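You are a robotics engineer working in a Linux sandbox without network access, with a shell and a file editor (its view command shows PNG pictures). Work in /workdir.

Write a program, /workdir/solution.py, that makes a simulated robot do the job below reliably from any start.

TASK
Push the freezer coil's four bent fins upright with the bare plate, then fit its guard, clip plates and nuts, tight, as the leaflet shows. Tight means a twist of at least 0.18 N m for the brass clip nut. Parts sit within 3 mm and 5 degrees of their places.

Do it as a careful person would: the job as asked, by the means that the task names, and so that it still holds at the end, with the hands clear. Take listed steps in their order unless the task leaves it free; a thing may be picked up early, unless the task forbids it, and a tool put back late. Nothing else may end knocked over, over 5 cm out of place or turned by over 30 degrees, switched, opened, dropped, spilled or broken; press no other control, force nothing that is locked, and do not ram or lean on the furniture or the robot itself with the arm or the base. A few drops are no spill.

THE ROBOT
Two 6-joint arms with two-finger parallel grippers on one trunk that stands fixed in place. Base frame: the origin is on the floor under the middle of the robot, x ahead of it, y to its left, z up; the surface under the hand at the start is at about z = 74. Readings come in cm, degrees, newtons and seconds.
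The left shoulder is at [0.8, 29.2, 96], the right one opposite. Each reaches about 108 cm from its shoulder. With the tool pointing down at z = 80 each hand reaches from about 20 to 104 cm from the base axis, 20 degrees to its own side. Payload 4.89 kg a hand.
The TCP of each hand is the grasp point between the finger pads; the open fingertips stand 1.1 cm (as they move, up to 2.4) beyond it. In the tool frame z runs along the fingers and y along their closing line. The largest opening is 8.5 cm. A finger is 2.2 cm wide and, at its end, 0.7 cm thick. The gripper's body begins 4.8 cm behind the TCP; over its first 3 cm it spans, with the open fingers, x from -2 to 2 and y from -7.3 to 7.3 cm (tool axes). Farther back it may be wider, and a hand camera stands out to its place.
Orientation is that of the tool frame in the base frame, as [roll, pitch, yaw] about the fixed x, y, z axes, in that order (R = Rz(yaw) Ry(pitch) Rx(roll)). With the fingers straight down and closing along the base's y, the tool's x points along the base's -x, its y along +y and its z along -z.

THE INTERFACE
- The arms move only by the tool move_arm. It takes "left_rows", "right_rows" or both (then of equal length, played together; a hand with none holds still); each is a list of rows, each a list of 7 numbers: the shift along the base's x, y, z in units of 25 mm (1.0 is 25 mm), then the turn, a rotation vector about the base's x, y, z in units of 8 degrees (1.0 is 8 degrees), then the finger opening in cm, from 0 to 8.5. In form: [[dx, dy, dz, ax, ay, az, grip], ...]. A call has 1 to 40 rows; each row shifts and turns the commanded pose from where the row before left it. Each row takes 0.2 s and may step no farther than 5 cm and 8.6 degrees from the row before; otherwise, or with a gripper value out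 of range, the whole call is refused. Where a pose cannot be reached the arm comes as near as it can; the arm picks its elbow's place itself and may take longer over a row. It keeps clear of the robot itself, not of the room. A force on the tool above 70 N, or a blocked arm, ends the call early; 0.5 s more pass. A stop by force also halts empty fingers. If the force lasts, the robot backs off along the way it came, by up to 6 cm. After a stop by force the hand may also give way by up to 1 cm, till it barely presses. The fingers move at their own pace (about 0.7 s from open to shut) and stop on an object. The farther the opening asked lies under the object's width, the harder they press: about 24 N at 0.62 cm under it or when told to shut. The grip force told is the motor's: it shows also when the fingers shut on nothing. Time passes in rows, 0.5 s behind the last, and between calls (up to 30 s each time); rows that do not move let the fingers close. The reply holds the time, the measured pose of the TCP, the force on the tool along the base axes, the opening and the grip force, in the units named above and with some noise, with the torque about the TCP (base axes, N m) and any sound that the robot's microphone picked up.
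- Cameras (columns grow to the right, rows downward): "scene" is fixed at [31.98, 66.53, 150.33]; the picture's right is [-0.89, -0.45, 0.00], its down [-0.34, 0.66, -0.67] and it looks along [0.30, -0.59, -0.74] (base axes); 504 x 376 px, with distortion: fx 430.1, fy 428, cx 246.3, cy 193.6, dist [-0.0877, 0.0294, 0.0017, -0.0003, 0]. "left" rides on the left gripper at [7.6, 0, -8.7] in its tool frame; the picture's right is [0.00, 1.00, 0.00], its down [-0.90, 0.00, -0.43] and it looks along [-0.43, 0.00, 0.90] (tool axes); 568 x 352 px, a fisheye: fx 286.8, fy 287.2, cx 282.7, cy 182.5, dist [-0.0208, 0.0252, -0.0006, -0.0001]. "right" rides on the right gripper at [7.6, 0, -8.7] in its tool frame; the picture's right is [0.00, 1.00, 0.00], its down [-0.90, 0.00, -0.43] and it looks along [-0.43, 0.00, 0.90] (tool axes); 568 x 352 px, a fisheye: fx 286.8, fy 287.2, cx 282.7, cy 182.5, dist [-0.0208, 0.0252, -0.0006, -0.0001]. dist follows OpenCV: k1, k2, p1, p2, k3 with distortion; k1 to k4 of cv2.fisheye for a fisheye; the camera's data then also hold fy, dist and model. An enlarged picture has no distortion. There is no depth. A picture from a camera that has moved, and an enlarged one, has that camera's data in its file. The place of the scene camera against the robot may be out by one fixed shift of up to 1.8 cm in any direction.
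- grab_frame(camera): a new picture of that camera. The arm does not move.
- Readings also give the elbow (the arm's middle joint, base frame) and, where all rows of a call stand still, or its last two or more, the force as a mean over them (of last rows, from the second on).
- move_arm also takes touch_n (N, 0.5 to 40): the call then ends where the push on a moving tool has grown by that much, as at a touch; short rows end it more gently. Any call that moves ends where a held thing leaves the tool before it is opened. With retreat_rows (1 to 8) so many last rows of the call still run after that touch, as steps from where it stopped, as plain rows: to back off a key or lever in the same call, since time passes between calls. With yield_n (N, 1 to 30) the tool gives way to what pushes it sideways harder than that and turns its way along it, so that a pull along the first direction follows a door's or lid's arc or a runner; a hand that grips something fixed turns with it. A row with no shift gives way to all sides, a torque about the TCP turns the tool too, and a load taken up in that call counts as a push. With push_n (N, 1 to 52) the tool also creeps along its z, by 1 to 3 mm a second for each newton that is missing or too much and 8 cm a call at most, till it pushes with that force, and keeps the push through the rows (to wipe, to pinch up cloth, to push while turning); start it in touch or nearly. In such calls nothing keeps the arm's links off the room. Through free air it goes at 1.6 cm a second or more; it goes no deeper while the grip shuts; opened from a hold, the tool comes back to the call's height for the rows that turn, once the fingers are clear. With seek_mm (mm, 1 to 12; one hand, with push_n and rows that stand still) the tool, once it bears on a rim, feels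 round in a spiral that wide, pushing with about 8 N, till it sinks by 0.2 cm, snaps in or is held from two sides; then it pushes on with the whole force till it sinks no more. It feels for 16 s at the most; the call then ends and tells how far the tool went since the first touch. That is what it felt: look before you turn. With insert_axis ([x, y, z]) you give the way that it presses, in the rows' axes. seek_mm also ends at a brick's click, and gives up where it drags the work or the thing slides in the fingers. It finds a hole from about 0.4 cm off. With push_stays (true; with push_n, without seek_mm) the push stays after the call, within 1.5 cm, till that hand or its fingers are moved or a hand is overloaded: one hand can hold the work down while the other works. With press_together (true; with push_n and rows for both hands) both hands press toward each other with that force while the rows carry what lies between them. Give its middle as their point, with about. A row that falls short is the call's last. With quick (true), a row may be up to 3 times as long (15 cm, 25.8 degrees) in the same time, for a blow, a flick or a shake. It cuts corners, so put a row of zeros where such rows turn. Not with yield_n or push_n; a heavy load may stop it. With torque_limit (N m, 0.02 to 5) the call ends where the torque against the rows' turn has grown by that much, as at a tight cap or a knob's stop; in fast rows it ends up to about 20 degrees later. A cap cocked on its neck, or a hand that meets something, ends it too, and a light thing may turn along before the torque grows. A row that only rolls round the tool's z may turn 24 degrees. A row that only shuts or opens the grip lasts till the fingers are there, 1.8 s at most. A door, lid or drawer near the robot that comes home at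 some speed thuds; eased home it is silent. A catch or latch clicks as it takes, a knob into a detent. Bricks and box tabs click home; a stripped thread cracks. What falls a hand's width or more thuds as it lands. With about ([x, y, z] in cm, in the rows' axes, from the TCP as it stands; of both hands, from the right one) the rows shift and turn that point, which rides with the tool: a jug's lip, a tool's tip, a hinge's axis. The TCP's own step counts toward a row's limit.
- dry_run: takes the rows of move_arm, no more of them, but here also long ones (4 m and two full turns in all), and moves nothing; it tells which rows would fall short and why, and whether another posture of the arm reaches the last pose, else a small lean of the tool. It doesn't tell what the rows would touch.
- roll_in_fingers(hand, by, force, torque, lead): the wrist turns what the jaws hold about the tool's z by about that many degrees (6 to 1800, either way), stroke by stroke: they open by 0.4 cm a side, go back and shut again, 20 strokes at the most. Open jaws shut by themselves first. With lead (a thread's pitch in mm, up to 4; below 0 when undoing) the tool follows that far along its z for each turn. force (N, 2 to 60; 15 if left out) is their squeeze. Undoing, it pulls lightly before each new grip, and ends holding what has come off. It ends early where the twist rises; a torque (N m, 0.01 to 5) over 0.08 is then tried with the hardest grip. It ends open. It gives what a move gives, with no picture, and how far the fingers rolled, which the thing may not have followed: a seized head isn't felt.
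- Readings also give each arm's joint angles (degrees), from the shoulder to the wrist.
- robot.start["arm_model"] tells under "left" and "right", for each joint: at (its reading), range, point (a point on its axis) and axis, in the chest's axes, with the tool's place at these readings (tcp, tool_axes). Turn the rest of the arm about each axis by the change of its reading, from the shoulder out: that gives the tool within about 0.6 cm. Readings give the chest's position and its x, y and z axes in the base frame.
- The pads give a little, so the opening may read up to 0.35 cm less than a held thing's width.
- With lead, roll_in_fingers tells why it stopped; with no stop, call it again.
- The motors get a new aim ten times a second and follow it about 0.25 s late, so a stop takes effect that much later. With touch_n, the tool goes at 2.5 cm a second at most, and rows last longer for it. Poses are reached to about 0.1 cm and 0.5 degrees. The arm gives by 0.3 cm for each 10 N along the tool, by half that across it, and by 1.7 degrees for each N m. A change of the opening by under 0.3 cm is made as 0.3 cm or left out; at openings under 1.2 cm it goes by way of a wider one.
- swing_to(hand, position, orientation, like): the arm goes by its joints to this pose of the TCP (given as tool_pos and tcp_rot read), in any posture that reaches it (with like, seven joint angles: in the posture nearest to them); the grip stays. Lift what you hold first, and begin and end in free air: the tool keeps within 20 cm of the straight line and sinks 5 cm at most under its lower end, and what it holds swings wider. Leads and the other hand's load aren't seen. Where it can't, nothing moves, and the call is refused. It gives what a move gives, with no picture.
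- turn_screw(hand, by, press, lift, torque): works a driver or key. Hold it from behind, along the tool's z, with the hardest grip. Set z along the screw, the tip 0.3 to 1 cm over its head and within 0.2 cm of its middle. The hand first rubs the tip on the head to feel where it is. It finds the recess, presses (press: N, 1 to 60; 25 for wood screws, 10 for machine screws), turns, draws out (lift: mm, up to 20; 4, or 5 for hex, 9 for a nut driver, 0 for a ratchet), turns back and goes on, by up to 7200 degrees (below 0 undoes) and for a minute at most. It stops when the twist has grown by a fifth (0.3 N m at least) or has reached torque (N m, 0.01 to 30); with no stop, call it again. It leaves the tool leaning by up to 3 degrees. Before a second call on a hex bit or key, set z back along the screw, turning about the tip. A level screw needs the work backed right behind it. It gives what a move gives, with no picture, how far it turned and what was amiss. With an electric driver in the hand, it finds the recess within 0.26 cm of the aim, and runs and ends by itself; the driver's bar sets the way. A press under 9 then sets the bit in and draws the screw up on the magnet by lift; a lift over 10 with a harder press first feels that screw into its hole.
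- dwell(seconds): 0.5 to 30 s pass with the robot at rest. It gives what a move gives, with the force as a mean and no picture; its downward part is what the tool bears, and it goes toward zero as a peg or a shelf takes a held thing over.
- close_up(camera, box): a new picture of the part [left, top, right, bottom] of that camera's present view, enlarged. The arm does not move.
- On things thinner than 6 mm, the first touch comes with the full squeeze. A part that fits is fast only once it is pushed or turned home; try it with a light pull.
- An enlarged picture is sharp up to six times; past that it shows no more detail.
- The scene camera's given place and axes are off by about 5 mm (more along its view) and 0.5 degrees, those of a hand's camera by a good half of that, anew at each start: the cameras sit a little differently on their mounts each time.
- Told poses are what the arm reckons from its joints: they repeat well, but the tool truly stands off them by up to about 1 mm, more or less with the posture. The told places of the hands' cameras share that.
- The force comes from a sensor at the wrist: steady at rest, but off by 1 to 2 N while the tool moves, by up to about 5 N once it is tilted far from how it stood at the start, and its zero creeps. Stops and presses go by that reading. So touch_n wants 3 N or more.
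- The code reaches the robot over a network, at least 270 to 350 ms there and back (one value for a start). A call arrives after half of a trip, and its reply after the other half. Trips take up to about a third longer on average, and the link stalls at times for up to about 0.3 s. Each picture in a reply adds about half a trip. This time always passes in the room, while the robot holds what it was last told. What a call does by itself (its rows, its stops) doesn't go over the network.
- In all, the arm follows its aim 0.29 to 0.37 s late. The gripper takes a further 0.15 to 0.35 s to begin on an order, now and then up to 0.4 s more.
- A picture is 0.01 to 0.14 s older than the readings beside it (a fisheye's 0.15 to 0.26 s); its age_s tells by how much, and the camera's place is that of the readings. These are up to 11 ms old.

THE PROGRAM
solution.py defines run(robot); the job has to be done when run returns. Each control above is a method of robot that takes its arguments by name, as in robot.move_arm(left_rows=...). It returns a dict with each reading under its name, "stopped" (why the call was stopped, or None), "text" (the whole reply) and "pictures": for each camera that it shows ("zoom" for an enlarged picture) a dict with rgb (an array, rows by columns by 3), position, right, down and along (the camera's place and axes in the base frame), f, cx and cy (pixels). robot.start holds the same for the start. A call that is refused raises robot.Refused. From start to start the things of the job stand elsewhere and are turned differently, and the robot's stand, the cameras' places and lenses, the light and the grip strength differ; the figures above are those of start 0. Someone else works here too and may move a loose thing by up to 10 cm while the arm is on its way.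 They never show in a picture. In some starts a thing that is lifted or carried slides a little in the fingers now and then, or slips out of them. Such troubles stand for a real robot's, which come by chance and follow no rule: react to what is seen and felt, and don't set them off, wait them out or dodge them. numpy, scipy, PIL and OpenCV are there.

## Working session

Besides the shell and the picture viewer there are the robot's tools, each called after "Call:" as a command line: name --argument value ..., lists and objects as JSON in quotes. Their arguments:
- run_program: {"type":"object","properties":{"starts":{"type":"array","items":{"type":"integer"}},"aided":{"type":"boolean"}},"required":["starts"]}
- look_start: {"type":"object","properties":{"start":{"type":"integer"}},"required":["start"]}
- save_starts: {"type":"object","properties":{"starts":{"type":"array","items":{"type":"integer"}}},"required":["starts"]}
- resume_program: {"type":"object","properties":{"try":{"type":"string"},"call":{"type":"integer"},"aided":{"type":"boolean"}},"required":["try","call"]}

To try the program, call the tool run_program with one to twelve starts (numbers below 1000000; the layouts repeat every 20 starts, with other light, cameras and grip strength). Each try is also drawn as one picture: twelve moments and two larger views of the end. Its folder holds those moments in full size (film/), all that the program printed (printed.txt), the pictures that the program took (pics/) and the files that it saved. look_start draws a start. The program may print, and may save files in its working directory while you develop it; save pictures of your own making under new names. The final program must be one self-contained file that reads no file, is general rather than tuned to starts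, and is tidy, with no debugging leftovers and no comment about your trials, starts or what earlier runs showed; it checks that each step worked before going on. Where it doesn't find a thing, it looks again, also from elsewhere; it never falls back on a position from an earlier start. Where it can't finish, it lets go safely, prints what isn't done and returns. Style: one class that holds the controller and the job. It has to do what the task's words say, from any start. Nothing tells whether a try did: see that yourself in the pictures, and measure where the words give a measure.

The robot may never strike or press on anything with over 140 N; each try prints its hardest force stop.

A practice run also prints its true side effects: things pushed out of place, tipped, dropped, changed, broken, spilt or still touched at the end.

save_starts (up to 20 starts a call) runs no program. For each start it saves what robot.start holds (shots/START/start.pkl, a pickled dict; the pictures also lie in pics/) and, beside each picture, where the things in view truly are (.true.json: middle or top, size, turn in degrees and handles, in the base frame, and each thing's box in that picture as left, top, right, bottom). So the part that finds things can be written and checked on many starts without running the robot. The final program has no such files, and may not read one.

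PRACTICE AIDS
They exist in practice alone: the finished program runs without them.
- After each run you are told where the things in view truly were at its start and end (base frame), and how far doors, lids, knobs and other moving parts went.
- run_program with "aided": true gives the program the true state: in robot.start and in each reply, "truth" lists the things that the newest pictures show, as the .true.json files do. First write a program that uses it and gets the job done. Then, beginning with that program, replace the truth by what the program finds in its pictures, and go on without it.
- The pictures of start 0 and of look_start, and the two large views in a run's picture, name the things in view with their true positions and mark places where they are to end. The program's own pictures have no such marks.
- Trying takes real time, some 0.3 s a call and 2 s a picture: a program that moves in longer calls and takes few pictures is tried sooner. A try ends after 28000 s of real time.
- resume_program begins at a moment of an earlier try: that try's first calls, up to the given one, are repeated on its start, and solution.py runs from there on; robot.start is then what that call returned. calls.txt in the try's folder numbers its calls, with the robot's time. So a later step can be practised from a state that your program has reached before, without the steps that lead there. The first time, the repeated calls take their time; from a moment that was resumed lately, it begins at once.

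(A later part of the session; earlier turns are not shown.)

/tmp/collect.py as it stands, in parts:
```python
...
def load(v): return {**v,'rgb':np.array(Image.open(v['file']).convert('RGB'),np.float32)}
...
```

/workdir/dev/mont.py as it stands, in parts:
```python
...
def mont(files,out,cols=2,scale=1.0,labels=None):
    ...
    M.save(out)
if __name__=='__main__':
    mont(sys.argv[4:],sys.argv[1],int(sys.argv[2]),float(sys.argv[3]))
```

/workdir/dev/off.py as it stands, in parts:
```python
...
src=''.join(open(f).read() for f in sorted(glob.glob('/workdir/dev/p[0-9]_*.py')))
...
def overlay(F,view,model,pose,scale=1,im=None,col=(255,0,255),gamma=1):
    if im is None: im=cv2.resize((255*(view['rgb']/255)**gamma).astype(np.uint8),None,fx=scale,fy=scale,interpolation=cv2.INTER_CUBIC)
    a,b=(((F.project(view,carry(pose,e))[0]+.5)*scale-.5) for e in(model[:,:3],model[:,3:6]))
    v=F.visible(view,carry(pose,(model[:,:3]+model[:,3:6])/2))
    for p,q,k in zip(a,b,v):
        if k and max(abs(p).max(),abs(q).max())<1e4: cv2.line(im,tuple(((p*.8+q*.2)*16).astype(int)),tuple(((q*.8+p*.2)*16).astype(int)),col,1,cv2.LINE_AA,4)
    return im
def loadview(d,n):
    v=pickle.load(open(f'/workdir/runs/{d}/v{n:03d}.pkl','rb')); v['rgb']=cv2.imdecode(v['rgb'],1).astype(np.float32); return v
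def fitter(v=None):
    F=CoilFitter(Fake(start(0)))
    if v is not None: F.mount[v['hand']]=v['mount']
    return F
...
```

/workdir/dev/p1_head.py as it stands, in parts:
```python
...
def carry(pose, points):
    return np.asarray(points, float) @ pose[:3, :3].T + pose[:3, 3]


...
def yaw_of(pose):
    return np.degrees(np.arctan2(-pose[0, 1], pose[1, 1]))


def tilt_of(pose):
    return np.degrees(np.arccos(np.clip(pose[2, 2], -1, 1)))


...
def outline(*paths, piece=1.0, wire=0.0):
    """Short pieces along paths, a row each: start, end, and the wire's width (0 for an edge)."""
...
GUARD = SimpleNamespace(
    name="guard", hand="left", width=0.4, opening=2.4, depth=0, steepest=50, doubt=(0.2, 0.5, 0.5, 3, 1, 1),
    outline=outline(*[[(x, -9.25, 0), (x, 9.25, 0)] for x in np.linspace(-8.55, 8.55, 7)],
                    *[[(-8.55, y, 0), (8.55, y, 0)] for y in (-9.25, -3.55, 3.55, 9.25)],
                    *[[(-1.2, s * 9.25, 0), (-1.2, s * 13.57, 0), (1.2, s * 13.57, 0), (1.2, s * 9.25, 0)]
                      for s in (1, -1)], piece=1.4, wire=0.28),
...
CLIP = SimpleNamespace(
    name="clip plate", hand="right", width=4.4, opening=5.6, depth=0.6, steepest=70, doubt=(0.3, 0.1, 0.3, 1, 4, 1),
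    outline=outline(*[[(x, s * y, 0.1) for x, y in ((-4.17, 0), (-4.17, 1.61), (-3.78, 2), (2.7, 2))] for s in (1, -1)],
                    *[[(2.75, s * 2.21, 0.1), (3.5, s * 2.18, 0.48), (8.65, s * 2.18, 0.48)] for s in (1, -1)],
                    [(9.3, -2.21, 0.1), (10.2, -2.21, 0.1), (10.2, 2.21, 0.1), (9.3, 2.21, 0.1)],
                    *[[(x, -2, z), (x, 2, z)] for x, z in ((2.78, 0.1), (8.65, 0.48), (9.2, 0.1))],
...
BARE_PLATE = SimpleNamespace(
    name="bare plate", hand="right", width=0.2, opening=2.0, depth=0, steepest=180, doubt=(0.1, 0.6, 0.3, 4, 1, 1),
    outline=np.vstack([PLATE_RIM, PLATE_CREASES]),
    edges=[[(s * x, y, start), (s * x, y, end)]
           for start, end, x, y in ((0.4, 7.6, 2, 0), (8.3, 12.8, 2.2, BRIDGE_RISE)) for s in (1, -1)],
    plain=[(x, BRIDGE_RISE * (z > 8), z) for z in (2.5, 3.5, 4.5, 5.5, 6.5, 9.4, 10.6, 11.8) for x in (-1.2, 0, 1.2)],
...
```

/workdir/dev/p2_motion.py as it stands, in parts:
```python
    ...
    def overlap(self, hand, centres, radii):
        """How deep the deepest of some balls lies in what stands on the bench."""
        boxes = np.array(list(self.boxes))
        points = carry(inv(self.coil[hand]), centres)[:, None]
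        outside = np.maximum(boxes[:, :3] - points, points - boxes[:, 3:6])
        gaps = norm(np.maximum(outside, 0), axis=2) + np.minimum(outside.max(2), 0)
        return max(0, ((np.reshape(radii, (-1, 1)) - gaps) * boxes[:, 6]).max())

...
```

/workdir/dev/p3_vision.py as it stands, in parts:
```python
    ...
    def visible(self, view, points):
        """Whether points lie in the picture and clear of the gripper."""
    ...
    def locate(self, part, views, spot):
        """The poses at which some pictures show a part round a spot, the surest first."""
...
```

```bash
cd /workdir && cat dev/p3_vision.py
```

```text
    # ---- Seeing

    def look(self, hand, points=None):
        """An enlarged picture round some points, or of the camera's whole view."""
        lens = self.lens[hand]
        size = np.array(lens["rgb"].shape[1::-1])
        tool = self.tool(hand)
        box = np.array([[40, 0], size - [40, 0]], float)
        if points is not None:
            camera = tool @ frame(*CAMERA, yaw=90) @ frame(roll=-25.5) @ self.mount[hand]
            rays = carry(inv(camera), points)
            off = np.maximum(norm(rays[:, :2], axis=1, keepdims=True), 1e-6)
            spots = lens["f"] * np.arctan2(off, rays[:, 2:]) * rays[:, :2] / off + [lens["cx"], lens["cy"]]
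            low, high = np.clip([spots.min(0), spots.max(0)], *box)
            half = np.maximum((high - low) / 2 + 4, 30)
            box = np.clip([(low + high) / 2 - half, (low + high) / 2 + half], 0, size)
        picture = self.robot.close_up(camera=hand, box=[int(v) for v in box.ravel()])["pictures"]["zoom"]
        camera = np.eye(4)
        camera[:3] = np.column_stack([picture[key] for key in ("right", "down", "along", "position")])
        camera[:3, :3] = Rotation.from_matrix(camera[:3, :3]).as_matrix()
        return {"hand": hand, "tool": tool, "opening": self.opening(hand), "camera": camera,
                "rgb": picture["rgb"].astype(np.float32), "f": picture["f"],
                "centre": np.array([picture["cx"], picture["cy"]])}

    def view_pose(self, target, distance, yaw=0.0, pitch=0.0, ahead=20.0):
        """The tool pose whose camera has a point at a distance, so many degrees ahead of the tool's z."""
        pose = frame(yaw=yaw, pitch=-pitch) @ DOWN
        ray = np.array([-np.sin(np.radians(ahead)), 0, np.cos(np.radians(ahead))])
        pose[:3, 3] = target - carry(pose, CAMERA + distance * ray)
        return pose

    def visit(self, hand, points, distance, yaw=0.0, pitch=0.0, ahead=20.0, height=100.0):
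        """Takes the camera to some points, its yaw counted from the coil's, and looks at them."""
        yaw += yaw_of(self.coil[hand])
        goals = [self.within_reach(hand, self.view_pose(points.mean(0), distance + farther, yaw, pitch, ahead))
                 for farther in (0, 4, 8)]
        self.travel(hand, min(goals, key=lambda goal: self.crowding(hand, goal, self.grip[hand])), height, 10)
        return self.look(hand, points)

    def project(self, view, points, mount=None):
        """The pixels of points, and their depths."""
        mount = self.mount[view["hand"]] if mount is None else mount
        rays = carry(inv(view["camera"] @ mount), points)
        depth = np.maximum(rays[..., 2:], 0.1)
        return view["f"] * rays[..., :2] / depth + view["centre"], depth[..., 0]

    def visible(self, view, points):
        """Whether points lie in the picture and clear of the gripper."""
        pixels, _ = self.project(view, points)
        seen = ((pixels > 4) & (pixels < np.array(view["rgb"].shape[1::-1]) - 5)).all(-1)
        into_tool = inv(view["tool"])
        eye = (into_tool @ view["camera"] @ self.mount[view["hand"]])[:3, 3]
        rays = carry(into_tool, points) - eye
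        gap = view["opening"] / 2
        tip = 2.5 - 1.3 * (gap / 4.25) ** 3
        for x in (2.0, 1.1, 0.0, -1.1):
            share = (x - eye[0]) / np.minimum(rays[..., 0], -1e-6)
            y, z = np.abs(eye[1] + share * rays[..., 1]), eye[2] + share * rays[..., 2]
            links = (z < tip - 3.7) & (y > np.interp(z, (-7.3, tip - 3.7), (0.5, gap - 0.15)))
            pads = (z < tip) & (y > gap - 0.15) & (y < gap + 1.4) & (abs(x) < 1.5)
            seen &= ~((share < 1) & (links | pads | (z < -4.6)))
        return seen

    def plan_view(self, view, plane, half, cell):
        """A picture redrawn on a plane (columns along its x), and where it is valid."""
        x, y = np.meshgrid(*[np.arange(-h, h + cell / 2, cell) for h in half])
        points = carry(plane, np.stack([x, y, 0 * x], -1))
        return sample(view["rgb"], self.project(view, points)[0]), self.visible(view, points)

    def directions(self, image, wire):
        """Which way the edges (or bright wires of a width in pixels) run, as doubled-angle vectors."""
        image = cv2.GaussianBlur(np.log(image + 25), (0, 0), max(0.8, wire / 2))
        if wire:
            grey = image.mean(2) * max(0.8, wire / 2) ** 2 / 4
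            xx, yy, xy = (cv2.Sobel(grey, -1, *order) for order in ((2, 0), (0, 2), (1, 1)))
            field = np.dstack([yy - xx, -2 * xy]) * (xx + yy < 0)[..., None]
            return field / (norm(field, axis=2, keepdims=True) + 0.03)
        gx, gy = cv2.Sobel(image, -1, 1, 0) / 8, cv2.Sobel(image, -1, 0, 1) / 8
        field = np.dstack([(gx * gx - gy * gy).mean(2), (2 * gx * gy).mean(2)])
        return field / ((gx * gx + gy * gy).mean(2)[..., None] + 0.04 ** 2)

    def search(self, view, model, plane, half, yaws, cell, count=1):
        """The best places of a flat outline on a plane, as (score, pose)."""
        margin = norm(model[:, :2], axis=1).max() + 2 * cell
        pad = int(np.ceil(margin / cell))
        half = np.ceil(np.array(half) / cell) * cell
        image, valid = self.plan_view(view, plane, half + pad * cell, cell)
        field = self.directions(image, model[0, 6] / cell) * valid[..., None]
        field = cv2.GaussianBlur(field.astype(np.float32), (0, 0), 0.8)
        shares = np.linspace(0.1, 0.9, 9)[:, None, None]
        scores = []
        for yaw in yaws:
            a, b = carry(frame(yaw=yaw), model[:, :3]), carry(frame(yaw=yaw), model[:, 3:6])
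            angle = 2 * np.arctan2(b[:, 1] - a[:, 1], b[:, 0] - a[:, 0])
            weights = -np.column_stack([np.cos(angle), np.sin(angle)]) / (len(model) * len(shares))
            spots = np.rint((a + shares * (b - a)) / cell).astype(int) + pad
            template = np.zeros((2 * pad + 1, 2 * pad + 1, 2), np.float32)
            np.add.at(template, (spots[..., 1], spots[..., 0]), weights)
            scores.append(cv2.matchTemplate(field, template, cv2.TM_CCORR))
        scores, found = np.array(scores), []
        for _ in range(count):
            turn, row, column = np.unravel_index(scores.argmax(), scores.shape)
            place = frame(column * cell - half[0], row * cell - half[1], 0, yaws[turn])
            found.append((scores.max(), plane @ place))
            near = pad // 2 + 1
            scores[:, max(0, row - near):row + near, max(0, column - near):column + near] = -1
        return found

    def trace(self, view, model, pose, reach):
        """Finds each visible piece of an outline within reach (cm) of where the pose puts it.

        Returns the pieces' middles on the thing, and their pixels, normals and contrasts.
        """
        middles = (model[:, :3] + model[:, 3:6]) / 2
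        seen = self.visible(view, carry(pose, middles))
        model, middles = model[seen], middles[seen]
        if not len(model):
            return middles, np.zeros((0, 2)), np.zeros((0, 2)), np.zeros(0)
        a, b = (self.project(view, carry(pose, ends))[0] for ends in (model[:, :3], model[:, 3:6]))
        centres, depth = self.project(view, carry(pose, middles))
        scale = view["f"] / np.median(depth)
        normals = (b - a)[:, ::-1] * [-1, 1] / (norm(b - a, axis=1, keepdims=True) + 1e-9)
        reach = max(reach * scale, 2.0)
        span = np.ceil(reach + 4 + 1.5 * scale * model[:, 6].max())
        steps = np.arange(-span, span + 0.1, 0.5)
        lines = a[:, None] + np.linspace(0.1, 0.9, 7)[:, None] * (b - a)[:, None]
        profiles = sample(view["rgb"], lines[:, :, None] + steps[:, None] * normals[:, None, None]).mean(1)
        answers = 4 * norm(gaussian_filter1d(profiles, 1.8, axis=1, order=1), axis=2)
        for wire in set(model[:, 6]) - {0.0}:
            chosen, width = model[:, 6] == wire, max(1.6, 0.9 * wire * scale)
            answers[chosen] = -3 * width ** 2 * gaussian_filter1d(profiles[chosen].mean(2), width, order=2)
        peaks = (answers > np.roll(answers, 1, 1)) & (answers >= np.roll(answers, -1, 1)) & (abs(steps) <= reach)
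        merit = np.where(peaks, answers, 0) * np.exp(-(steps / reach) ** 2)
        best, each = merit.argmax(1).clip(1, len(steps) - 2), np.arange(len(model))
        before, peak, after = (answers[each, best + k] for k in (-1, 0, 1))
        offsets = steps[best] + 0.25 * (before - after) / np.minimum(before - 2 * peak + after, -1e-6)
        return middles, centres + offsets[:, None] * normals, normals, np.where(merit.max(1) > 0, peak, 0)

    def fit(self, views, model, pose, spread, reaches, calibrate=False):
        """Fits an outline to pictures. Returns its pose and the share of it that was confirmed.

        spread is the doubt about the given pose along and about its own axes. With calibrate
        the camera's seat on the hand is fitted too.
        """
        hand = views[0]["hand"]
        spread, step = np.array(spread, float), np.zeros(6)
        if calibrate:
            spread = np.r_[spread, 0.4, 0.4, 0.4, 0.3, 0.3, 0.3]
            step = np.r_[step, self.mount[hand][:3, 3], turn_of(self.mount[hand])]

        def misses(step):
            mount = nudge(step[6:]) if calibrate else None
            placed = pose @ nudge(step)
            return np.concatenate([((self.project(view, carry(placed, points), mount)[0] - pixels)
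                                    * normals).sum(1) for view, (points, pixels, normals, _) in zip(views, traces)])

        for reach in reaches:
            traces = [self.trace(view, model, pose @ nudge(step), reach) for view in views]
            clear = np.concatenate([trace[3] for trace in traces]) > 8
            if clear.sum() < 6:
                return pose, 0.0
            pixel = norm(views[0]["camera"][:3, 3] - pose[:3, 3]) / views[0]["f"]
            scale = max(0.6, 0.25 * reach / pixel)
            for _ in range(4):
                now = misses(step)
                slopes = np.column_stack([(misses(step + 1e-4 * unit) - now) / 1e-4 for unit in np.eye(len(step))])
                weighted = slopes.T * clear / (scale ** 2 + now ** 2)
                step = step - np.linalg.solve(weighted @ slopes + np.diag(spread ** -2.0),
                                              weighted @ now + step / spread ** 2)
            if calibrate:
                self.mount[hand] = nudge(step[6:])
        confirmed = clear & (abs(misses(step)) < max(1.2, 0.04 / pixel))
        return pose @ nudge(step), confirmed.sum() / max(len(confirmed), 0.4 * len(model) * len(views))

    def sight_held(self):
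        """Corrects the held part's place in the fingers."""
        part = self.part
        pose = self.tool(part.hand) @ self.held
        view = self.look(part.hand, corners(pose, part.outline))
        pose, share = self.fit([view], part.outline, pose, part.doubt, (0.5, 0.25, 0.1))
        if share < 0.45 or not self.holding():
            raise Unfinished(f"the {part.name} slipped in the fingers")
        self.held = inv(view["tool"]) @ pose

    # ---- Finding a flat part in any pose

    def edge_field(self, view, wire, blur):
        """The directions of a picture's edges or wires, blurred by so many cm."""
        scale = view["f"] / SEARCH_DISTANCE
        field = cv2.GaussianBlur(np.float32(self.directions(view["rgb"], wire * scale)), (0, 0), blur * scale)
        return np.pad(field[1:-1, 1:-1], ((1, 1), (1, 1), (0, 0)))

    def agreement(self, views, fields, starts, ends):
        """How well each row of pieces in space lies along the edges in some pictures."""
        scores = []
        for view, field in zip(views, fields):
            a, b = self.project(view, starts)[0], self.project(view, ends)[0]
            angle = 2 * np.arctan2(b[..., 1] - a[..., 1], b[..., 0] - a[..., 0], dtype=np.float32)
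            found = sample(field, (a + b) / 2)
            scores.append(np.clip(-found[..., 0] * np.cos(angle) - found[..., 1] * np.sin(angle), 0, 0.4).mean(-1))
        return np.mean(scores, 0)

    def edge_rays(self, view, field):
        """A camera's place, and its rays to the ends of the straight edges that have a plain side."""
        scale = view["f"] / SEARCH_DISTANCE
        found = cv2.createLineSegmentDetector().detect(np.uint8(view["rgb"].mean(2)))[0]
        rays = []
        for ends in [] if found is None else found.reshape(-1, 2, 2):
            length = norm(ends[1] - ends[0]) / scale
            aside = np.linspace(0.5, 1.5, 8)[:, None, None] * (ends[1] - ends[0])[::-1] * [-1, 1] / length
            strips = (sample(field, np.linspace(*ends, 9) + side * aside) for side in (1, -1))
            if length > 2.2 and min(norm(strip, axis=2).mean() for strip in strips) < 0.15:
                rays.append(np.c_[(ends - view["centre"]) / view["f"], (1, 1)])
        camera = view["camera"] @ self.mount[view["hand"]]
        return camera[:3, 3], np.reshape(rays, (-1, 2, 3)) @ camera[:3, :3].T

    def edges_in_space(self, views, spot):
        """The ends of the straight edges that some pictures show round a spot, the surest first."""
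        fields = [self.edge_field(view, 0, 0.04) for view in views]
        sights = [self.edge_rays(view, field) for view, field in zip(views, fields)]
        planes = np.vstack([np.cross(rays[:, 0], rays[:, 1]) for _, rays in sights])
        eyes = np.vstack([np.tile(eye, (len(rays), 1)) for eye, rays in sights])
        found = []
        for eye, pair in zip(eyes, np.vstack([rays for _, rays in sights])):
            depths = (planes * (eyes - eye)).sum(1, keepdims=True) / (planes @ pair.T + 1e-9)
            edges = eye + depths[..., None] * pair
            edges = edges[(abs(edges - spot - (0, 0, 5)) < (18, 18, 11)).all((1, 2))]
            if len(edges):
                stops = np.linspace(edges[:, 0], edges[:, 1], 13, axis=1)
                scores = self.agreement(views, fields, stops[:, :-1], stops[:, 1:])
                found.append((scores.max(), edges[scores.argmax()]))
        kept = []
        for _, edge in sorted(found, key=lambda answer: -answer[0]):
            if all(min(norm(edge - other), norm(edge - other[::-1])) > 1 for other in kept):
                kept.append(edge)
        return kept

    def poses_on_edge(self, part, edge):
        """The poses at resting heights that lay one of a part's long edges along an edge in space."""
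        along, poses = frame_along(edge), []
        rolls = np.arange(0, 360, 26 / np.median(np.ptp(part.outline[:, :3], axis=0)))
        turns = along @ np.array([frame(yaw=yaw, roll=roll) for yaw in (0, 180) for roll in rolls])
        for own in np.array(part.edges):
            room = abs(norm(own[1] - own[0]) - norm(edge[1] - edge[0])) / 2 + 0.4
            laid = turns @ inv(frame_along(own))
            poses += [frame(*slide * along[:3, 0]) @ laid for slide in np.arange(-room, room, 0.4)]
        poses = np.vstack(poses)
        lowest = (poses[:, 2, :3] @ part.outline[:, :3].T).min(1) + poses[:, 2, 3] - FLANGE_HEIGHT
        return poses[(poses[:, 2, 2] >= np.cos(np.radians(part.steepest))) & (lowest > BENCH_TOP - 0.5) & (lowest < 3)]

    def locate(self, part, views, spot):
        """The poses at which some pictures show a part round a spot, the surest first."""
        def roughness(poses):
            if not part.plain:
                return np.zeros(len(poses))
            points = np.array([carry(pose, part.plain) for pose in poses])
            return np.mean([norm(sample(field, self.project(view, points)[0]), axis=2).mean(1)
                            for view, field in zip(views, fields)], 0)

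        fields = [self.edge_field(view, part.outline[0, 6], 0.12) for view in views]
        pieces = part.outline[::len(part.outline) // 28]
        longest = np.ptp(part.outline[:, :3], axis=0).max() + 1
        guesses = []
        for edge in [edge for edge in self.edges_in_space(views, spot) if norm(edge[1] - edge[0]) < longest][:120]:
            poses = self.poses_on_edge(part, edge)
            if len(poses):
                ends = pieces[:, :6].reshape(-1, 3) @ poses[:, :3, :3].transpose(0, 2, 1) + poses[:, None, :3, 3]
                scores = self.agreement(views, fields, ends[:, ::2], ends[:, 1::2])
                best = np.argsort(scores)[-20:]
                scores = scores[best] - 0.5 * roughness(poses[best])
                guesses.append((scores.max(), poses[best[scores.argmax()]]))
        crosswise = abs((part.outline[:, 3:6] - part.outline[:, :3]) @ frame_along(part.edges[0])[:3, 0]) < 0.1
        found = []
        for _, pose in sorted(guesses, key=lambda guess: -guess[0])[:30]:
            pose, share = self.fit(views, part.outline, pose, (0.5, 0.5, 0.5, 4, 4, 4), (0.5, 0.3, 0.15))
            _, cross_share = self.fit(views, part.outline[crosswise], pose, [0.001] * 6, (0.15,))
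            found.append((min(share, cross_share + 0.2) - roughness([pose])[0], pose))
        kept = []
        for score, pose in sorted(found, key=lambda answer: -answer[0]):
            places = [corners(other, part.outline, 0) for other in (pose, *kept)]
            apart = all(directed_hausdorff(places[0], other)[0] > 3.5 for other in places[1:])
            # What lies deep in something else, like a drawing on the leaflet, is not a loose part.
            if score > 0.55 and apart and self.overlap(part.hand, [places[0].mean(0)], 0) < 1.5:
                kept.append(pose)
        self.log("locate", part.name, [(round(float(c), 2), np.round(corners(inv(self.coil[part.hand]) @ p, part.outline).mean(0), 1).tolist(), round(tilt_of(p))) for c, p in sorted({round(c, 2): p for c, p in found}.items())[::-1][:5]])
        return kept

    def find(self, part, taken=()):
        """The poses of the parts of a kind at the first lookout that shows any away from the taken clip places."""
        coil = self.coil[part.hand]
        for x, y in self.lost + part.lookouts:
            area = carry(coil @ frame(x, y, -3), rectangle(16, 16)[:4])
            views = [self.visit(part.hand, area, SEARCH_DISTANCE, yaw, 12, 14, 102) for yaw in (110, -110, 0)]
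            poses = [pose for pose in self.locate(part, views, area.mean(0))
                     if all(directed_hausdorff(corners(pose, part.outline, 0),
                                               corners(coil @ place, CLIP.outline, 0))[0] > 1.2 for place in taken)]
            if poses:
                return poses
        raise Unfinished(f"no loose {part.name} was found")
```

```bash
cd /workdir && cat dev/p6_parts.py dev/p8_job.py
```

```text
    # ---- The guard and the clip plates

    def grasp_cost(self, part, pose):
        return min(cost + self.awkwardness(part.hand, pose @ hold @ frame(z=-0.9), part.opening)
                   for hold, cost in part.holds)

    def push_out(self, part, pose):
        """Pushes a flat part by its end out of a gap, if possible not over the board's edges, where it may catch."""
        def start(axis, turn):
            return axis @ frame(-reach, pitch=6) @ frame(-0.7 if turn % 180 else -1.1, 0, 2.5, turn) @ DOWN

        def off_board(points):
            along = carry(inv(self.coil[hand]), points)[..., 0]
            return along.min() < BOARD_EDGES[0] + 0.2 or along.max() > BOARD_EDGES[1] - 0.2

        def cost(choice):
            axis, turn, length = choice
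            way = [frame(*share * length * axis[:3, 0]) for share in np.linspace(0, 1, 5)]
            blocked = max(10 * self.overlap(hand, carry(frame(z=0.9) @ shift, points), 0)
                          + self.awkwardness(hand, frame(z=0.9) @ shift @ start(axis, turn), 0) for shift in way)
            edges = 8 * off_board(carry(way[-1], points)) + 12 * off_board(carry(axis, (-reach, 0, 0)))
            return blocked + edges + length / 6 + turn % 180 / 20 + self.grasp_cost(part, way[-1] @ pose)

        hand, points = part.hand, corners(pose, part.outline, 0)
        axis = frame(*points.mean(0)[:2], points[:, 2].min(), yaw_of(frame_along(carry(pose, part.edges[0]))))
        reach = carry(inv(axis), points)[:, 0].max() + 0.25
        axis, turn, length = min(product((axis, axis @ frame(yaw=180)), (0, 90, -90, 180), range(1, 22, 2)), key=cost)
        self.log("PUSH", axis[:3, 0], length, turn, cost((axis, turn, length)))
        self.set_grip(hand, 0.0)
        self.approach(hand, start(axis, turn), 4, 0)
        if self.lower(hand, start(axis, turn), 0.5) < 0.4 and self.state["stopped"]:
            self.shift(hand, (0, 0, 0.03), 1)
            end = frame(*(length + 1) * axis[:3, 0]) @ self.aim[hand]
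            for _ in range(length):
                if not self.move(hand, end, 1.2, touch_n=6) or norm(self.state[hand + "_contact_force"]) > 6:
                    break
        self.release(hand, 0.0, 6)

    def take(self, part, pose, goals, rests=()):
        """Picks up a flat part for one of some goals or, if that is too awkward, for a rest. Returns that place."""
        def cost(choice):
            (hold, hold_cost), (place, place_cost) = choice
            ends = np.array([pose @ hold, release_pose(coil @ place, hold)]) @ frame(z=-0.9)
            return hold_cost + place_cost + sum(self.awkwardness(hand, end, part.opening) for end in ends)

        hand, coil = part.hand, self.coil[part.hand]
        if np.ptp(corners(pose, part.outline, 0)[:, 2]) < 1.8 and self.grasp_cost(part, pose) > 6:
            self.push_out(part, pose)
            raise Unfinished(f"the {part.name} had to be pushed out of a gap")
        places = [(goal, 0) for goal in goals] + [(rest, 4) for rest in rests if norm(coil @ rest - pose) > 2]
        (hold, _), (place, _) = choice = min(product(part.holds, places), key=cost)
        self.log("take", part.name, "cost %.1f" % cost(choice), "hold", hold[:3, 3], turn_of(hold @ DOWN), "place", place[:3, 3])
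        self.approach(hand, pose @ hold, 6, part.opening)
        view = self.look(hand, corners(pose, part.outline))
        pose, share = self.fit([view], part.outline, pose, (0.1, 0.1, 0.07, 0.7, 0.7, 1), (0.4, 0.2, 0.1))
        if share < 0.5:
            raise Unfinished(f"the {part.name} is no longer where it was seen")
        self.set_grip(hand, part.opening)
        self.go(hand, pose @ hold @ frame(z=-3))
        self.pick(part, pose, pose @ hold)
        self.sight_held()
        return coil @ place

    def set_down(self, place, stops, opening):
        """Carries the held part to a place by some stops (ahead, above), sighting it on the way, and sets it down."""
        part = self.part
        first, *later = (frame(ahead, 0, above) @ place for ahead, above in stops)
        self.travel(part.hand, first @ inv(self.held), 88.5)
        for stop in later:
            self.sight_held()
            self.go(part.hand, stop @ inv(self.held), 4)
        short = self.lower(part.hand, release_pose(place, inv(self.held)), 0.3 * (part is GUARD))
        self.log("short", short)
        if short > 0.35:
            self.shift(part.hand, (0, 0, 1.5), 3)
            raise Unfinished(f"the {part.name} met something above its place")
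        self.release(part.hand, opening, 5)

    def seated(self, part, seat, distance):
        """Whether the camera sees a part in its seat; in doubt it looks from more sides."""
        seat, views = self.coil[part.hand] @ seat, []
        for yaw, pitch in ((0, -10), (70, 8), (-70, 8)):
            views.append(self.visit(part.hand, corners(seat, part.outline), distance, yaw, pitch, 12, 90))
            pose, share = self.fit(views, part.outline, seat, (0.5, 0.5, 0.5, 2, 2, 2), (0.5, 0.25, 0.1))
            error = inv(seat) @ pose
            if share > 0.45 and norm(error[:2, 3]) < 0.22 and abs(error[2, 3]) < 0.3 and norm(turn_of(error)) < 2.5:
                return True
        return False

    def fit_guard(self):
        self.boxes.add(STANDING_PLATE_BOX)
        self.check_coil("left")
        seat = self.take(GUARD, self.find(GUARD)[0], [GUARD_SEAT, GUARD_SEAT @ frame(yaw=180)])
        self.set_down(seat, [(0, 2.2), (0, 1.3), (0, 1.1)], GUARD.opening)

    def guard_seated(self):
        return self.seated(GUARD, GUARD_SEAT, 28)

    def fit_clip(self, number):
        self.boxes.add(GUARD_TAB_BOX)
        self.check_coil("right")
        coil = self.coil["right"]
        clip = max(self.find(CLIP, STUDS[:number]), key=lambda pose: carry(inv(coil) @ pose, (3, 0, 0)) @ (0, 0.03, 1))
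        place = self.take(CLIP, clip, [STUDS[number]], CLIP_RESTS)
        if any(norm(inv(coil) @ clip - stand) < 2 for stand in STANDS):
            # Crosswise to the edges that it passes over, a plate that falls stays the right way up.
            for y, z, speed in ((-26, -1.4, 8), (-26, 3.6, 8), (-8, 3.6, 15)):
                self.go("right", coil @ frame(3, y, z, 90) @ frame(-3.35) @ inv(self.held), speed)
        # Short of its place, the plate's end shows against the board and hides the flange's edge.
        self.set_down(place, [(-1.4, 2.4), (-1.2, 2.0), (0, 1.7)], 4.9)

    def clip_seated(self, number):
        return self.seated(CLIP, STUDS[number], 22)

    # ---- The job

    def attempt(self, hand, action, *arguments):
        """Does something with one hand, the other out of its way. After a mishap the hand lets go."""
        mishaps = Unfinished, self.robot.Refused, ValueError, cv2.error
        try:
            self.park(OTHER[hand])
            return action(*arguments)
        except mishaps as mishap:
            print(f"Mishap: {mishap}.")
            self.log("MISHAP", mishap)
            with suppress(*mishaps):
                self.let_go(hand)

    def persist(self, hand, step, check, *arguments):
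        """Does a step, and again from a fresh look while its check fails. Returns whether it worked."""
        self.lost, self.missed = [], []
        for _ in range(9):
            self.attempt(hand, step, *arguments)
            if self.attempt(hand, check, *arguments):
                return True
        return False

    def work(self):
        steps = {
            "finding the coil with the left camera": ("left", self.survey, self.knows_coil, "left"),
            "finding the coil with the right camera": ("right", self.survey, self.knows_coil, "right"),
            "straightening the fins and putting the bare plate back": ("right", self.straighten_fins, self.fins_done),
            "fitting the guard": ("left", self.fit_guard, self.guard_seated),
            "fitting the left clip plate": ("right", self.fit_clip, self.clip_seated, 0),
            "fitting the right clip plate": ("right", self.fit_clip, self.clip_seated, 1),
            "tightening the left nut": ("right", self.fit_nut, self.nut_tight, 0),
            "tightening the right nut": ("right", self.fit_nut, self.nut_tight, 1)}
        done = list(takewhile(lambda name: self.persist(*steps[name]), steps))
        undone = [name for name, (hand, _, check, *arguments) in steps.items()
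                  if name not in done or not self.attempt(hand, check, *arguments)]
        for hand in SIDES:
            self.attempt(hand, self.park, hand)
        print(f"Not done: {'; '.join(undone)}." if undone else "The job is done.")


def run(robot):
    CoilFitter(robot).work()
```

```bash
cd /workdir && cat > /tmp/h10.py <<'EOF'
exec(open('/workdir/dev/off.py').read())
import re,ast
ims=[]
for d,v0 in (('025_start107',58),('025_start125',49),('037_start228',50)):
    for l in open(f'runs/{d}/log.txt'):
        if 'LOCATE clip' in l:
            a,b=re.findall(r'\[[^]]*\]',l)[:2]; a=ast.literal_eval(a)
            if a[0]==v0: spot=np.array(ast.literal_eval(b)); break
    V=[loadview(d,n) for n in a]; F=fitter(V[0]); F.coil['right']=V[0]['coil']; F.log=lambda *a: print(*a)
    P=F.locate(CLIP,V,spot)
    for p in P:
        q=inv(V[0]['coil'])@p; print(d,q[:3,3],yaw_of(q),tilt_of(q))
    for v in V:
        im=None
        for p,c in zip(P,((255,0,255),(0,255,0),(255,0,0))): im=overlay(F,v,CLIP.outline,p,im=im,col=c)
        ims.append(im)
mont(ims,'/tmp/a.png',3,0.7,['']*9)
EOF
OMP_NUM_THREADS=1 timeout 400 python3 /tmp/h10.py
```

```text
locate clip plate [(0.94, [2.9, -30.5, -3.9], 0), (0.56, [-6.5, -11.6, 8.8], 56), (0.35, [1.4, -11.4, 0.1], 4), (0.32, [-7.5, -15.5, 7.5], 56), (0.25, [-2.2, -35.7, -4.2], 6)]
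025_start107 [ -0.09 -30.49  -4.16] -0.03490097213779274 0.15396737167067023
025_start107 [ -4.76 -12.86  10.93] 165.53642678129614 55.850218585533426
locate clip plate [(0.96, [3.0, -30.5, -3.9], 0), (0.95, [3.0, -30.5, -3.9], 0), (0.92, [3.0, -21.5, -3.9], 0), (0.66, [-17.5, -13.5, 1.1], 48), (0.3, [3.1, -22.0, -5.7], 9)]
025_start125 [ -0.04 -30.49  -4.18] -0.022483791972480627 0.20871960688649954
025_start125 [ -0.02 -21.49  -4.19] 0.02743524094646786 0.5937252332717176
025_start125 [-17.25 -10.52   0.81] -86.71795062024643 48.45852427799055
locate clip plate [(0.91, [3.0, -30.5, -3.9], 0), (0.58, [-6.6, -11.5, 8.8], 56), (0.4, [-16.3, -26.2, 6.1], 46), (0.37, [-16.4, -26.5, 2.9], 49), (0.32, [4.7, -18.0, -4.8], 4)]
037_start228 [ -0.02 -30.49  -4.18] -0.200323893112449 0.17729320900992365
037_start228 [ -4.78 -12.76  10.95] 165.61465632771447 56.01774463261678
```

View /tmp/a.png

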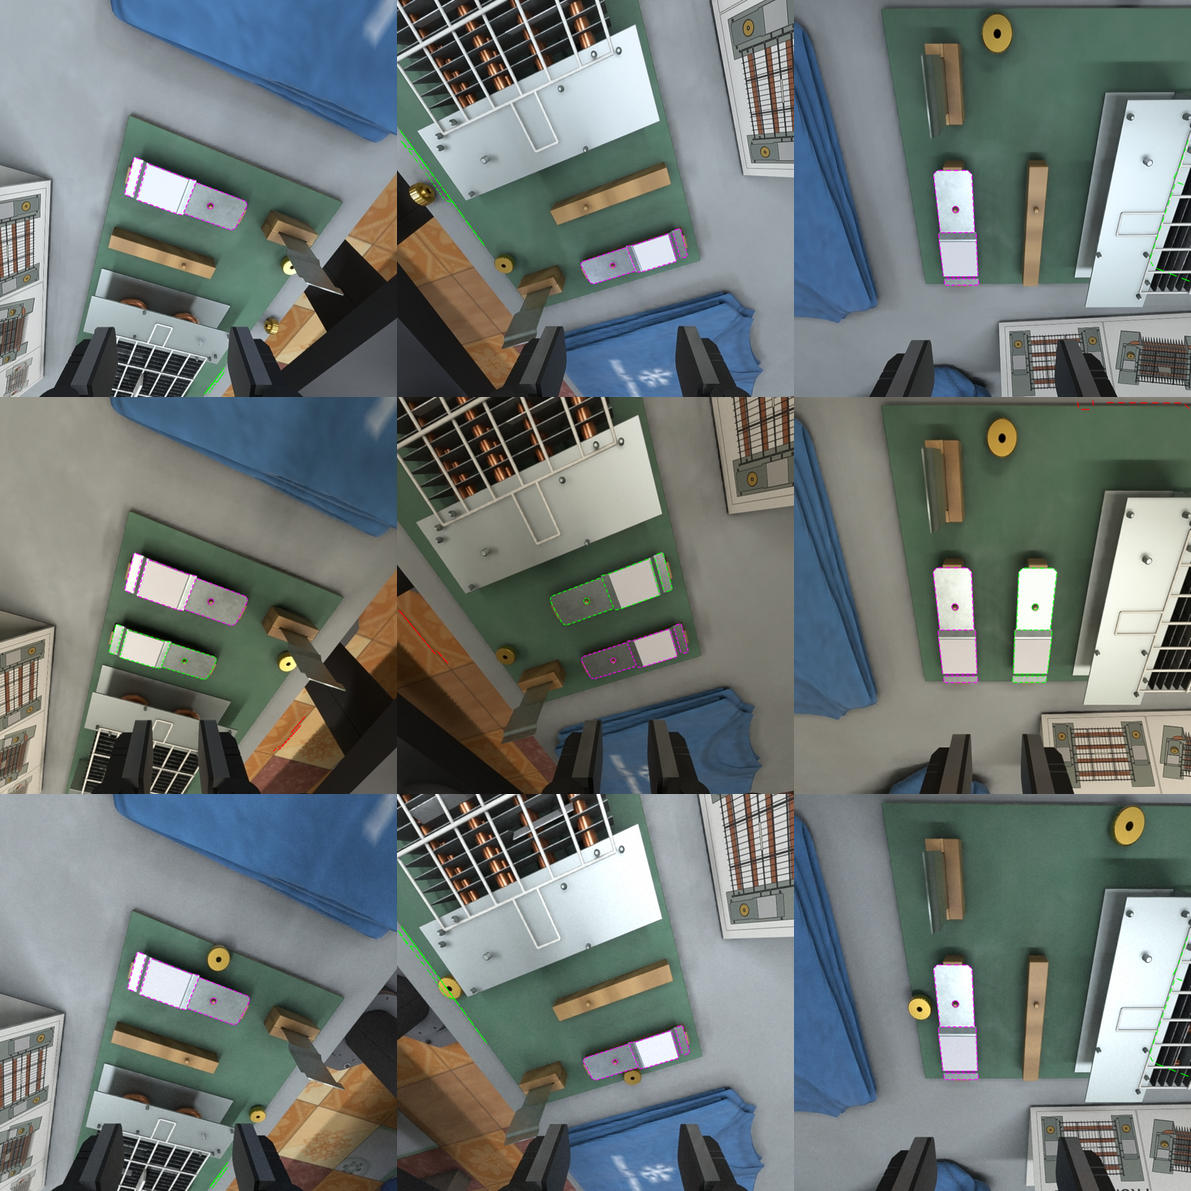

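```bash
cd /workdir && cat > /tmp/h11.py <<'EOF'
exec(open('/workdir/dev/off.py').read())
import re,ast
from multiprocessing import Pool
C=[]
for f in sorted(glob.glob('runs/0[1-4]*/log.txt')):
    for name,k in (('clip',7),('guard',2),('bare',3)):
        for l in [l for l in open(f) if 'LOCATE '+name in l][:k]: a,b=re.findall(r'\[[^]]*\]',l)[:2]; C.append((f.split('/')[1],ast.literal_eval(a),np.array(ast.literal_eval(b)),name,int(l.split()[-2])))
exec(compile(src.replace("if score > 0.55 and apart and self.overlap(part.hand, [places[0].mean(0)], 0) < 1.5:","if apart and self.overlap(part.hand, [places[0].mean(0)], 0) < 1.5 and not self.sc.append((score,pose)) and score > 0.55:"),'c','exec'))
def one(c):
    V=[loadview(c[0],n) for n in c[1]]; F=fitter(V[0]); F.coil[V[0]['hand']]=V[0]['coil']; F.log=lambda *a: 0; F.sc=[]
    part={'clip':CLIP,'guard':GUARD,'bare':BARE_PLATE}[c[3]]
    F.locate(part,V,c[2]); out=[]
    for s,p in F.sc:
        if s<0.35: continue
        pts=carry(p,part.outline[:,:3]); n=p[:3,np.ptp(part.outline[:,:3],axis=0).argmin()]
        fac=[abs(n@(pts.mean(0)-v['camera'][:3,3]))/norm(pts.mean(0)-v['camera'][:3,3]) for v in V]; vis=[F.visible(v,pts).mean() for v in V]
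        out.append((s,inv(V[0]['coil'])@p,fac,vis))
    return out
if __name__=='__main__':
    with Pool() as p: X=p.map(one,C,1)
    pickle.dump((C,X),open('/tmp/h11.pkl','wb')); print(len(C))
EOF
nproc; OMP_NUM_THREADS=1 timeout 1500 python3 /tmp/h11.py
```

```text
2
117
```

```bash
cd /workdir && cat > /tmp/h12.py <<'EOF'
exec(open('/workdir/dev/off.py').read())
C,X=pickle.load(open('/tmp/h11.pkl','rb'))
for n in ('clip','guard','bare'):
    R=[(np.mean(np.multiply(f,v)),s,c[0],c[1][0],p,f,v) for c,x in zip(C,X) if c[3]==n for s,p,f,v in x]
    print(n,len(R))
    for r in sorted([r for r in R if r[1]>0.55],key=lambda r:r[0])[:7]+[None]+sorted([r for r in R if r[1]<=0.55],key=lambda r:-r[1])[:8]:
        if r is None: print('  --'); continue
        print('  %.2f s%.2f'%r[:2],r[2],r[3],r[4][:3,3],round(tilt_of(r[4])),np.array(r[5]),np.array(r[6]))
EOF
python3 /tmp/h12.py
```

```text
clip 127
  0.02 s0.66 025_start125 49 [-17.25 -10.52   0.81] 48 [0.01 0.01 0.51] [0.49 0.44 0.12]
  0.06 s0.58 037_start228 50 [ -4.78 -12.76  10.95] 56 [0.   0.   0.66] [0.47 0.85 0.26]
  0.06 s0.56 025_start107 58 [ -4.76 -12.86  10.93] 56 [0.   0.   0.67] [0.47 0.85 0.26]
  0.82 s0.86 025_start119 78 [ -0.05 -30.19  -3.61] 26 [0.67 1.   0.79] [1. 1. 1.]
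  0.82 s0.85 037_start220 41 [  0.62 -25.04  -5.37] 25 [0.99 0.65 0.82] [1. 1. 1.]
  0.84 s0.87 037_start220 59 [  0.62 -25.1   -5.37] 25 [0.99 0.7  0.84] [1. 1. 1.]
  0.86 s0.93 018_start71 51 [-4.8   7.45  0.7 ] 3 [0.94 0.82 0.83] [1. 1. 1.]
  --
  0.47 s0.47 037_start233 64 [ 23.35 -21.24   2.72] 62 [0.75 0.65 0.97] [0.5  0.47 0.76]
  0.03 s0.44 037_start228 34 [-17.91 -19.95  -3.54] 53 [0.   0.   0.49] [1.   0.9  0.15]
  0.05 s0.44 025_start115 44 [-17.8  -32.26  -3.63] 52 [0.   0.   0.51] [1.   1.   0.28]
  0.60 s0.42 025_start115 53 [ 19.71 -20.07   1.68] 60 [0.63 0.68 0.96] [0.83 0.82 0.75]
  0.51 s0.41 025_start115 44 [ 19.83 -20.02   1.7 ] 59 [0.64 0.68 0.97] [0.83 0.82 0.46]
  0.07 s0.41 025_start106 53 [-15.83 -27.59   3.23] 49 [0.01 0.01 0.54] [1.   1.   0.35]
  0.11 s0.41 037_start224 69 [-17.83 -14.31   2.05] 49 [0.   0.01 0.58] [0.71 0.9  0.56]
  0.11 s0.40 037_start228 50 [-13.97 -26.02   8.04] 46 [0.01 0.   0.62] [1.   1.   0.53]
guard 118
  0.02 s0.66 037_start220 18 [-23.14  26.57   0.8 ] 46 [0.   0.   0.51] [0.65 0.78 0.09]
  0.02 s0.58 025_start115 35 [-23.15  27.6    0.65] 46 [0.   0.   0.52] [0.65 0.68 0.11]
  0.02 s0.72 037_start220 18 [-23.13  31.69   0.76] 46 [0.   0.   0.52] [0.73 0.73 0.11]
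  0.02 s0.61 037_start230 25 [-26.86  35.43   4.22] 43 [0.   0.01 0.54] [0.54 0.54 0.11]
  0.03 s0.57 037_start230 25 [-27.32  31.52   3.68] 43 [0.   0.02 0.52] [0.6  0.6  0.15]
  0.03 s0.80 037_start224 18 [-23.72  30.46   1.98] 45 [0.   0.01 0.52] [0.74 0.73 0.17]
  0.03 s0.68 037_start230 25 [-26.43  29.03  -1.1 ] 49 [0.   0.02 0.48] [0.7  0.74 0.17]
  --
  0.10 s0.54 037_start220 18 [-19.07  28.58   5.05] 46 [0.   0.   0.62] [0.74 0.75 0.47]
  0.03 s0.53 037_start230 18 [-22.5   26.16   2.14] 46 [0.   0.02 0.52] [0.59 0.56 0.17]
  0.11 s0.53 037_start224 18 [-17.9   28.58   6.23] 46 [0.   0.   0.64] [0.76 0.72 0.51]
  0.89 s0.53 037_start233 18 [-8.13 26.58 -6.75] 1 [0.91 0.83 0.97] [1.   1.   0.97]
  0.91 s0.52 018_start71 35 [ 3.26 26.58 -6.79] 0 [0.96 0.88 0.88] [1. 1. 1.]
  0.90 s0.52 025_start125 40 [ 3.17 26.61 -6.88] 1 [0.96 0.88 0.88] [1. 1. 1.]
  0.89 s0.51 025_start119 47 [-8.17 26.58 -6.84] 1 [0.91 0.83 0.97] [1.   1.   0.97]
  0.91 s0.51 025_start117 35 [ 2.8  26.59 -6.81] 0 [0.96 0.88 0.89] [1. 1. 1.]
bare 81
  0.39 s0.65 022_start100 22 [ -1.23 -18.23  -6.61] 26 [0.74 0.08 0.36] [1. 1. 1.]
  0.48 s0.64 020_start87 27 [-5.46 -3.92 -1.85] 27 [0.91 0.16 0.59] [0.76 1.   1.  ]
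  0.69 s0.60 022_start101 22 [ -4.91 -21.52  -4.04] 90 [0.85 0.93 0.76] [0.92 0.88 0.62]
  0.74 s0.56 023_start102 29 [ -4.55 -30.48  -4.16] 89 [0.99 0.71 0.79] [0.85 0.82 1.  ]
  0.75 s0.63 023_start102 39 [ -4.22 -30.46  -3.85] 91 [1.   0.73 0.78] [0.85 0.85 1.  ]
  0.79 s0.72 022_start104 22 [ -4.19 -30.47  -4.12] 90 [1.   0.74 0.8 ] [0.94 0.83 1.  ]
  0.79 s0.72 022_start100 22 [ -4.15 -30.49  -4.08] 90 [1.   0.74 0.8 ] [0.97 0.8  1.  ]
  --
  0.67 s0.52 022_start101 22 [ -4.81 -30.49  -4.05] 90 [0.93 0.85 0.76] [0.98 0.88 0.47]
  0.67 s0.51 022_start101 22 [ -4.81 -30.49  -4.05] 90 [0.93 0.85 0.76] [0.98 0.88 0.47]
  0.82 s0.47 022_start101 22 [-15.22  -6.56  -7.38] 88 [0.72 0.9  0.94] [0.86 1.   1.  ]
  0.43 s0.46 020_start87 21 [-5.51 -4.24 -2.07] 32 [0.86 0.   0.45] [0.98 1.   1.  ]
  0.72 s0.46 024_start104 37 [ -4.49 -30.51  -4.15] 89 [1.   0.72 0.79] [0.79 0.82 1.  ]
  0.73 s0.44 023_start102 19 [ -5.89 -26.1    3.27] 92 [0.94 0.76 0.7 ] [1.  1.  0.7]
  0.11 s0.43 020_start87 21 [12.03  1.24 -6.98] 18 [0.01 0.01 0.45] [1.   1.   0.68]
  0.72 s0.42 024_start104 37 [ -4.66 -30.5   -4.06] 90 [1.   0.72 0.79] [0.79 0.82 1.  ]
```

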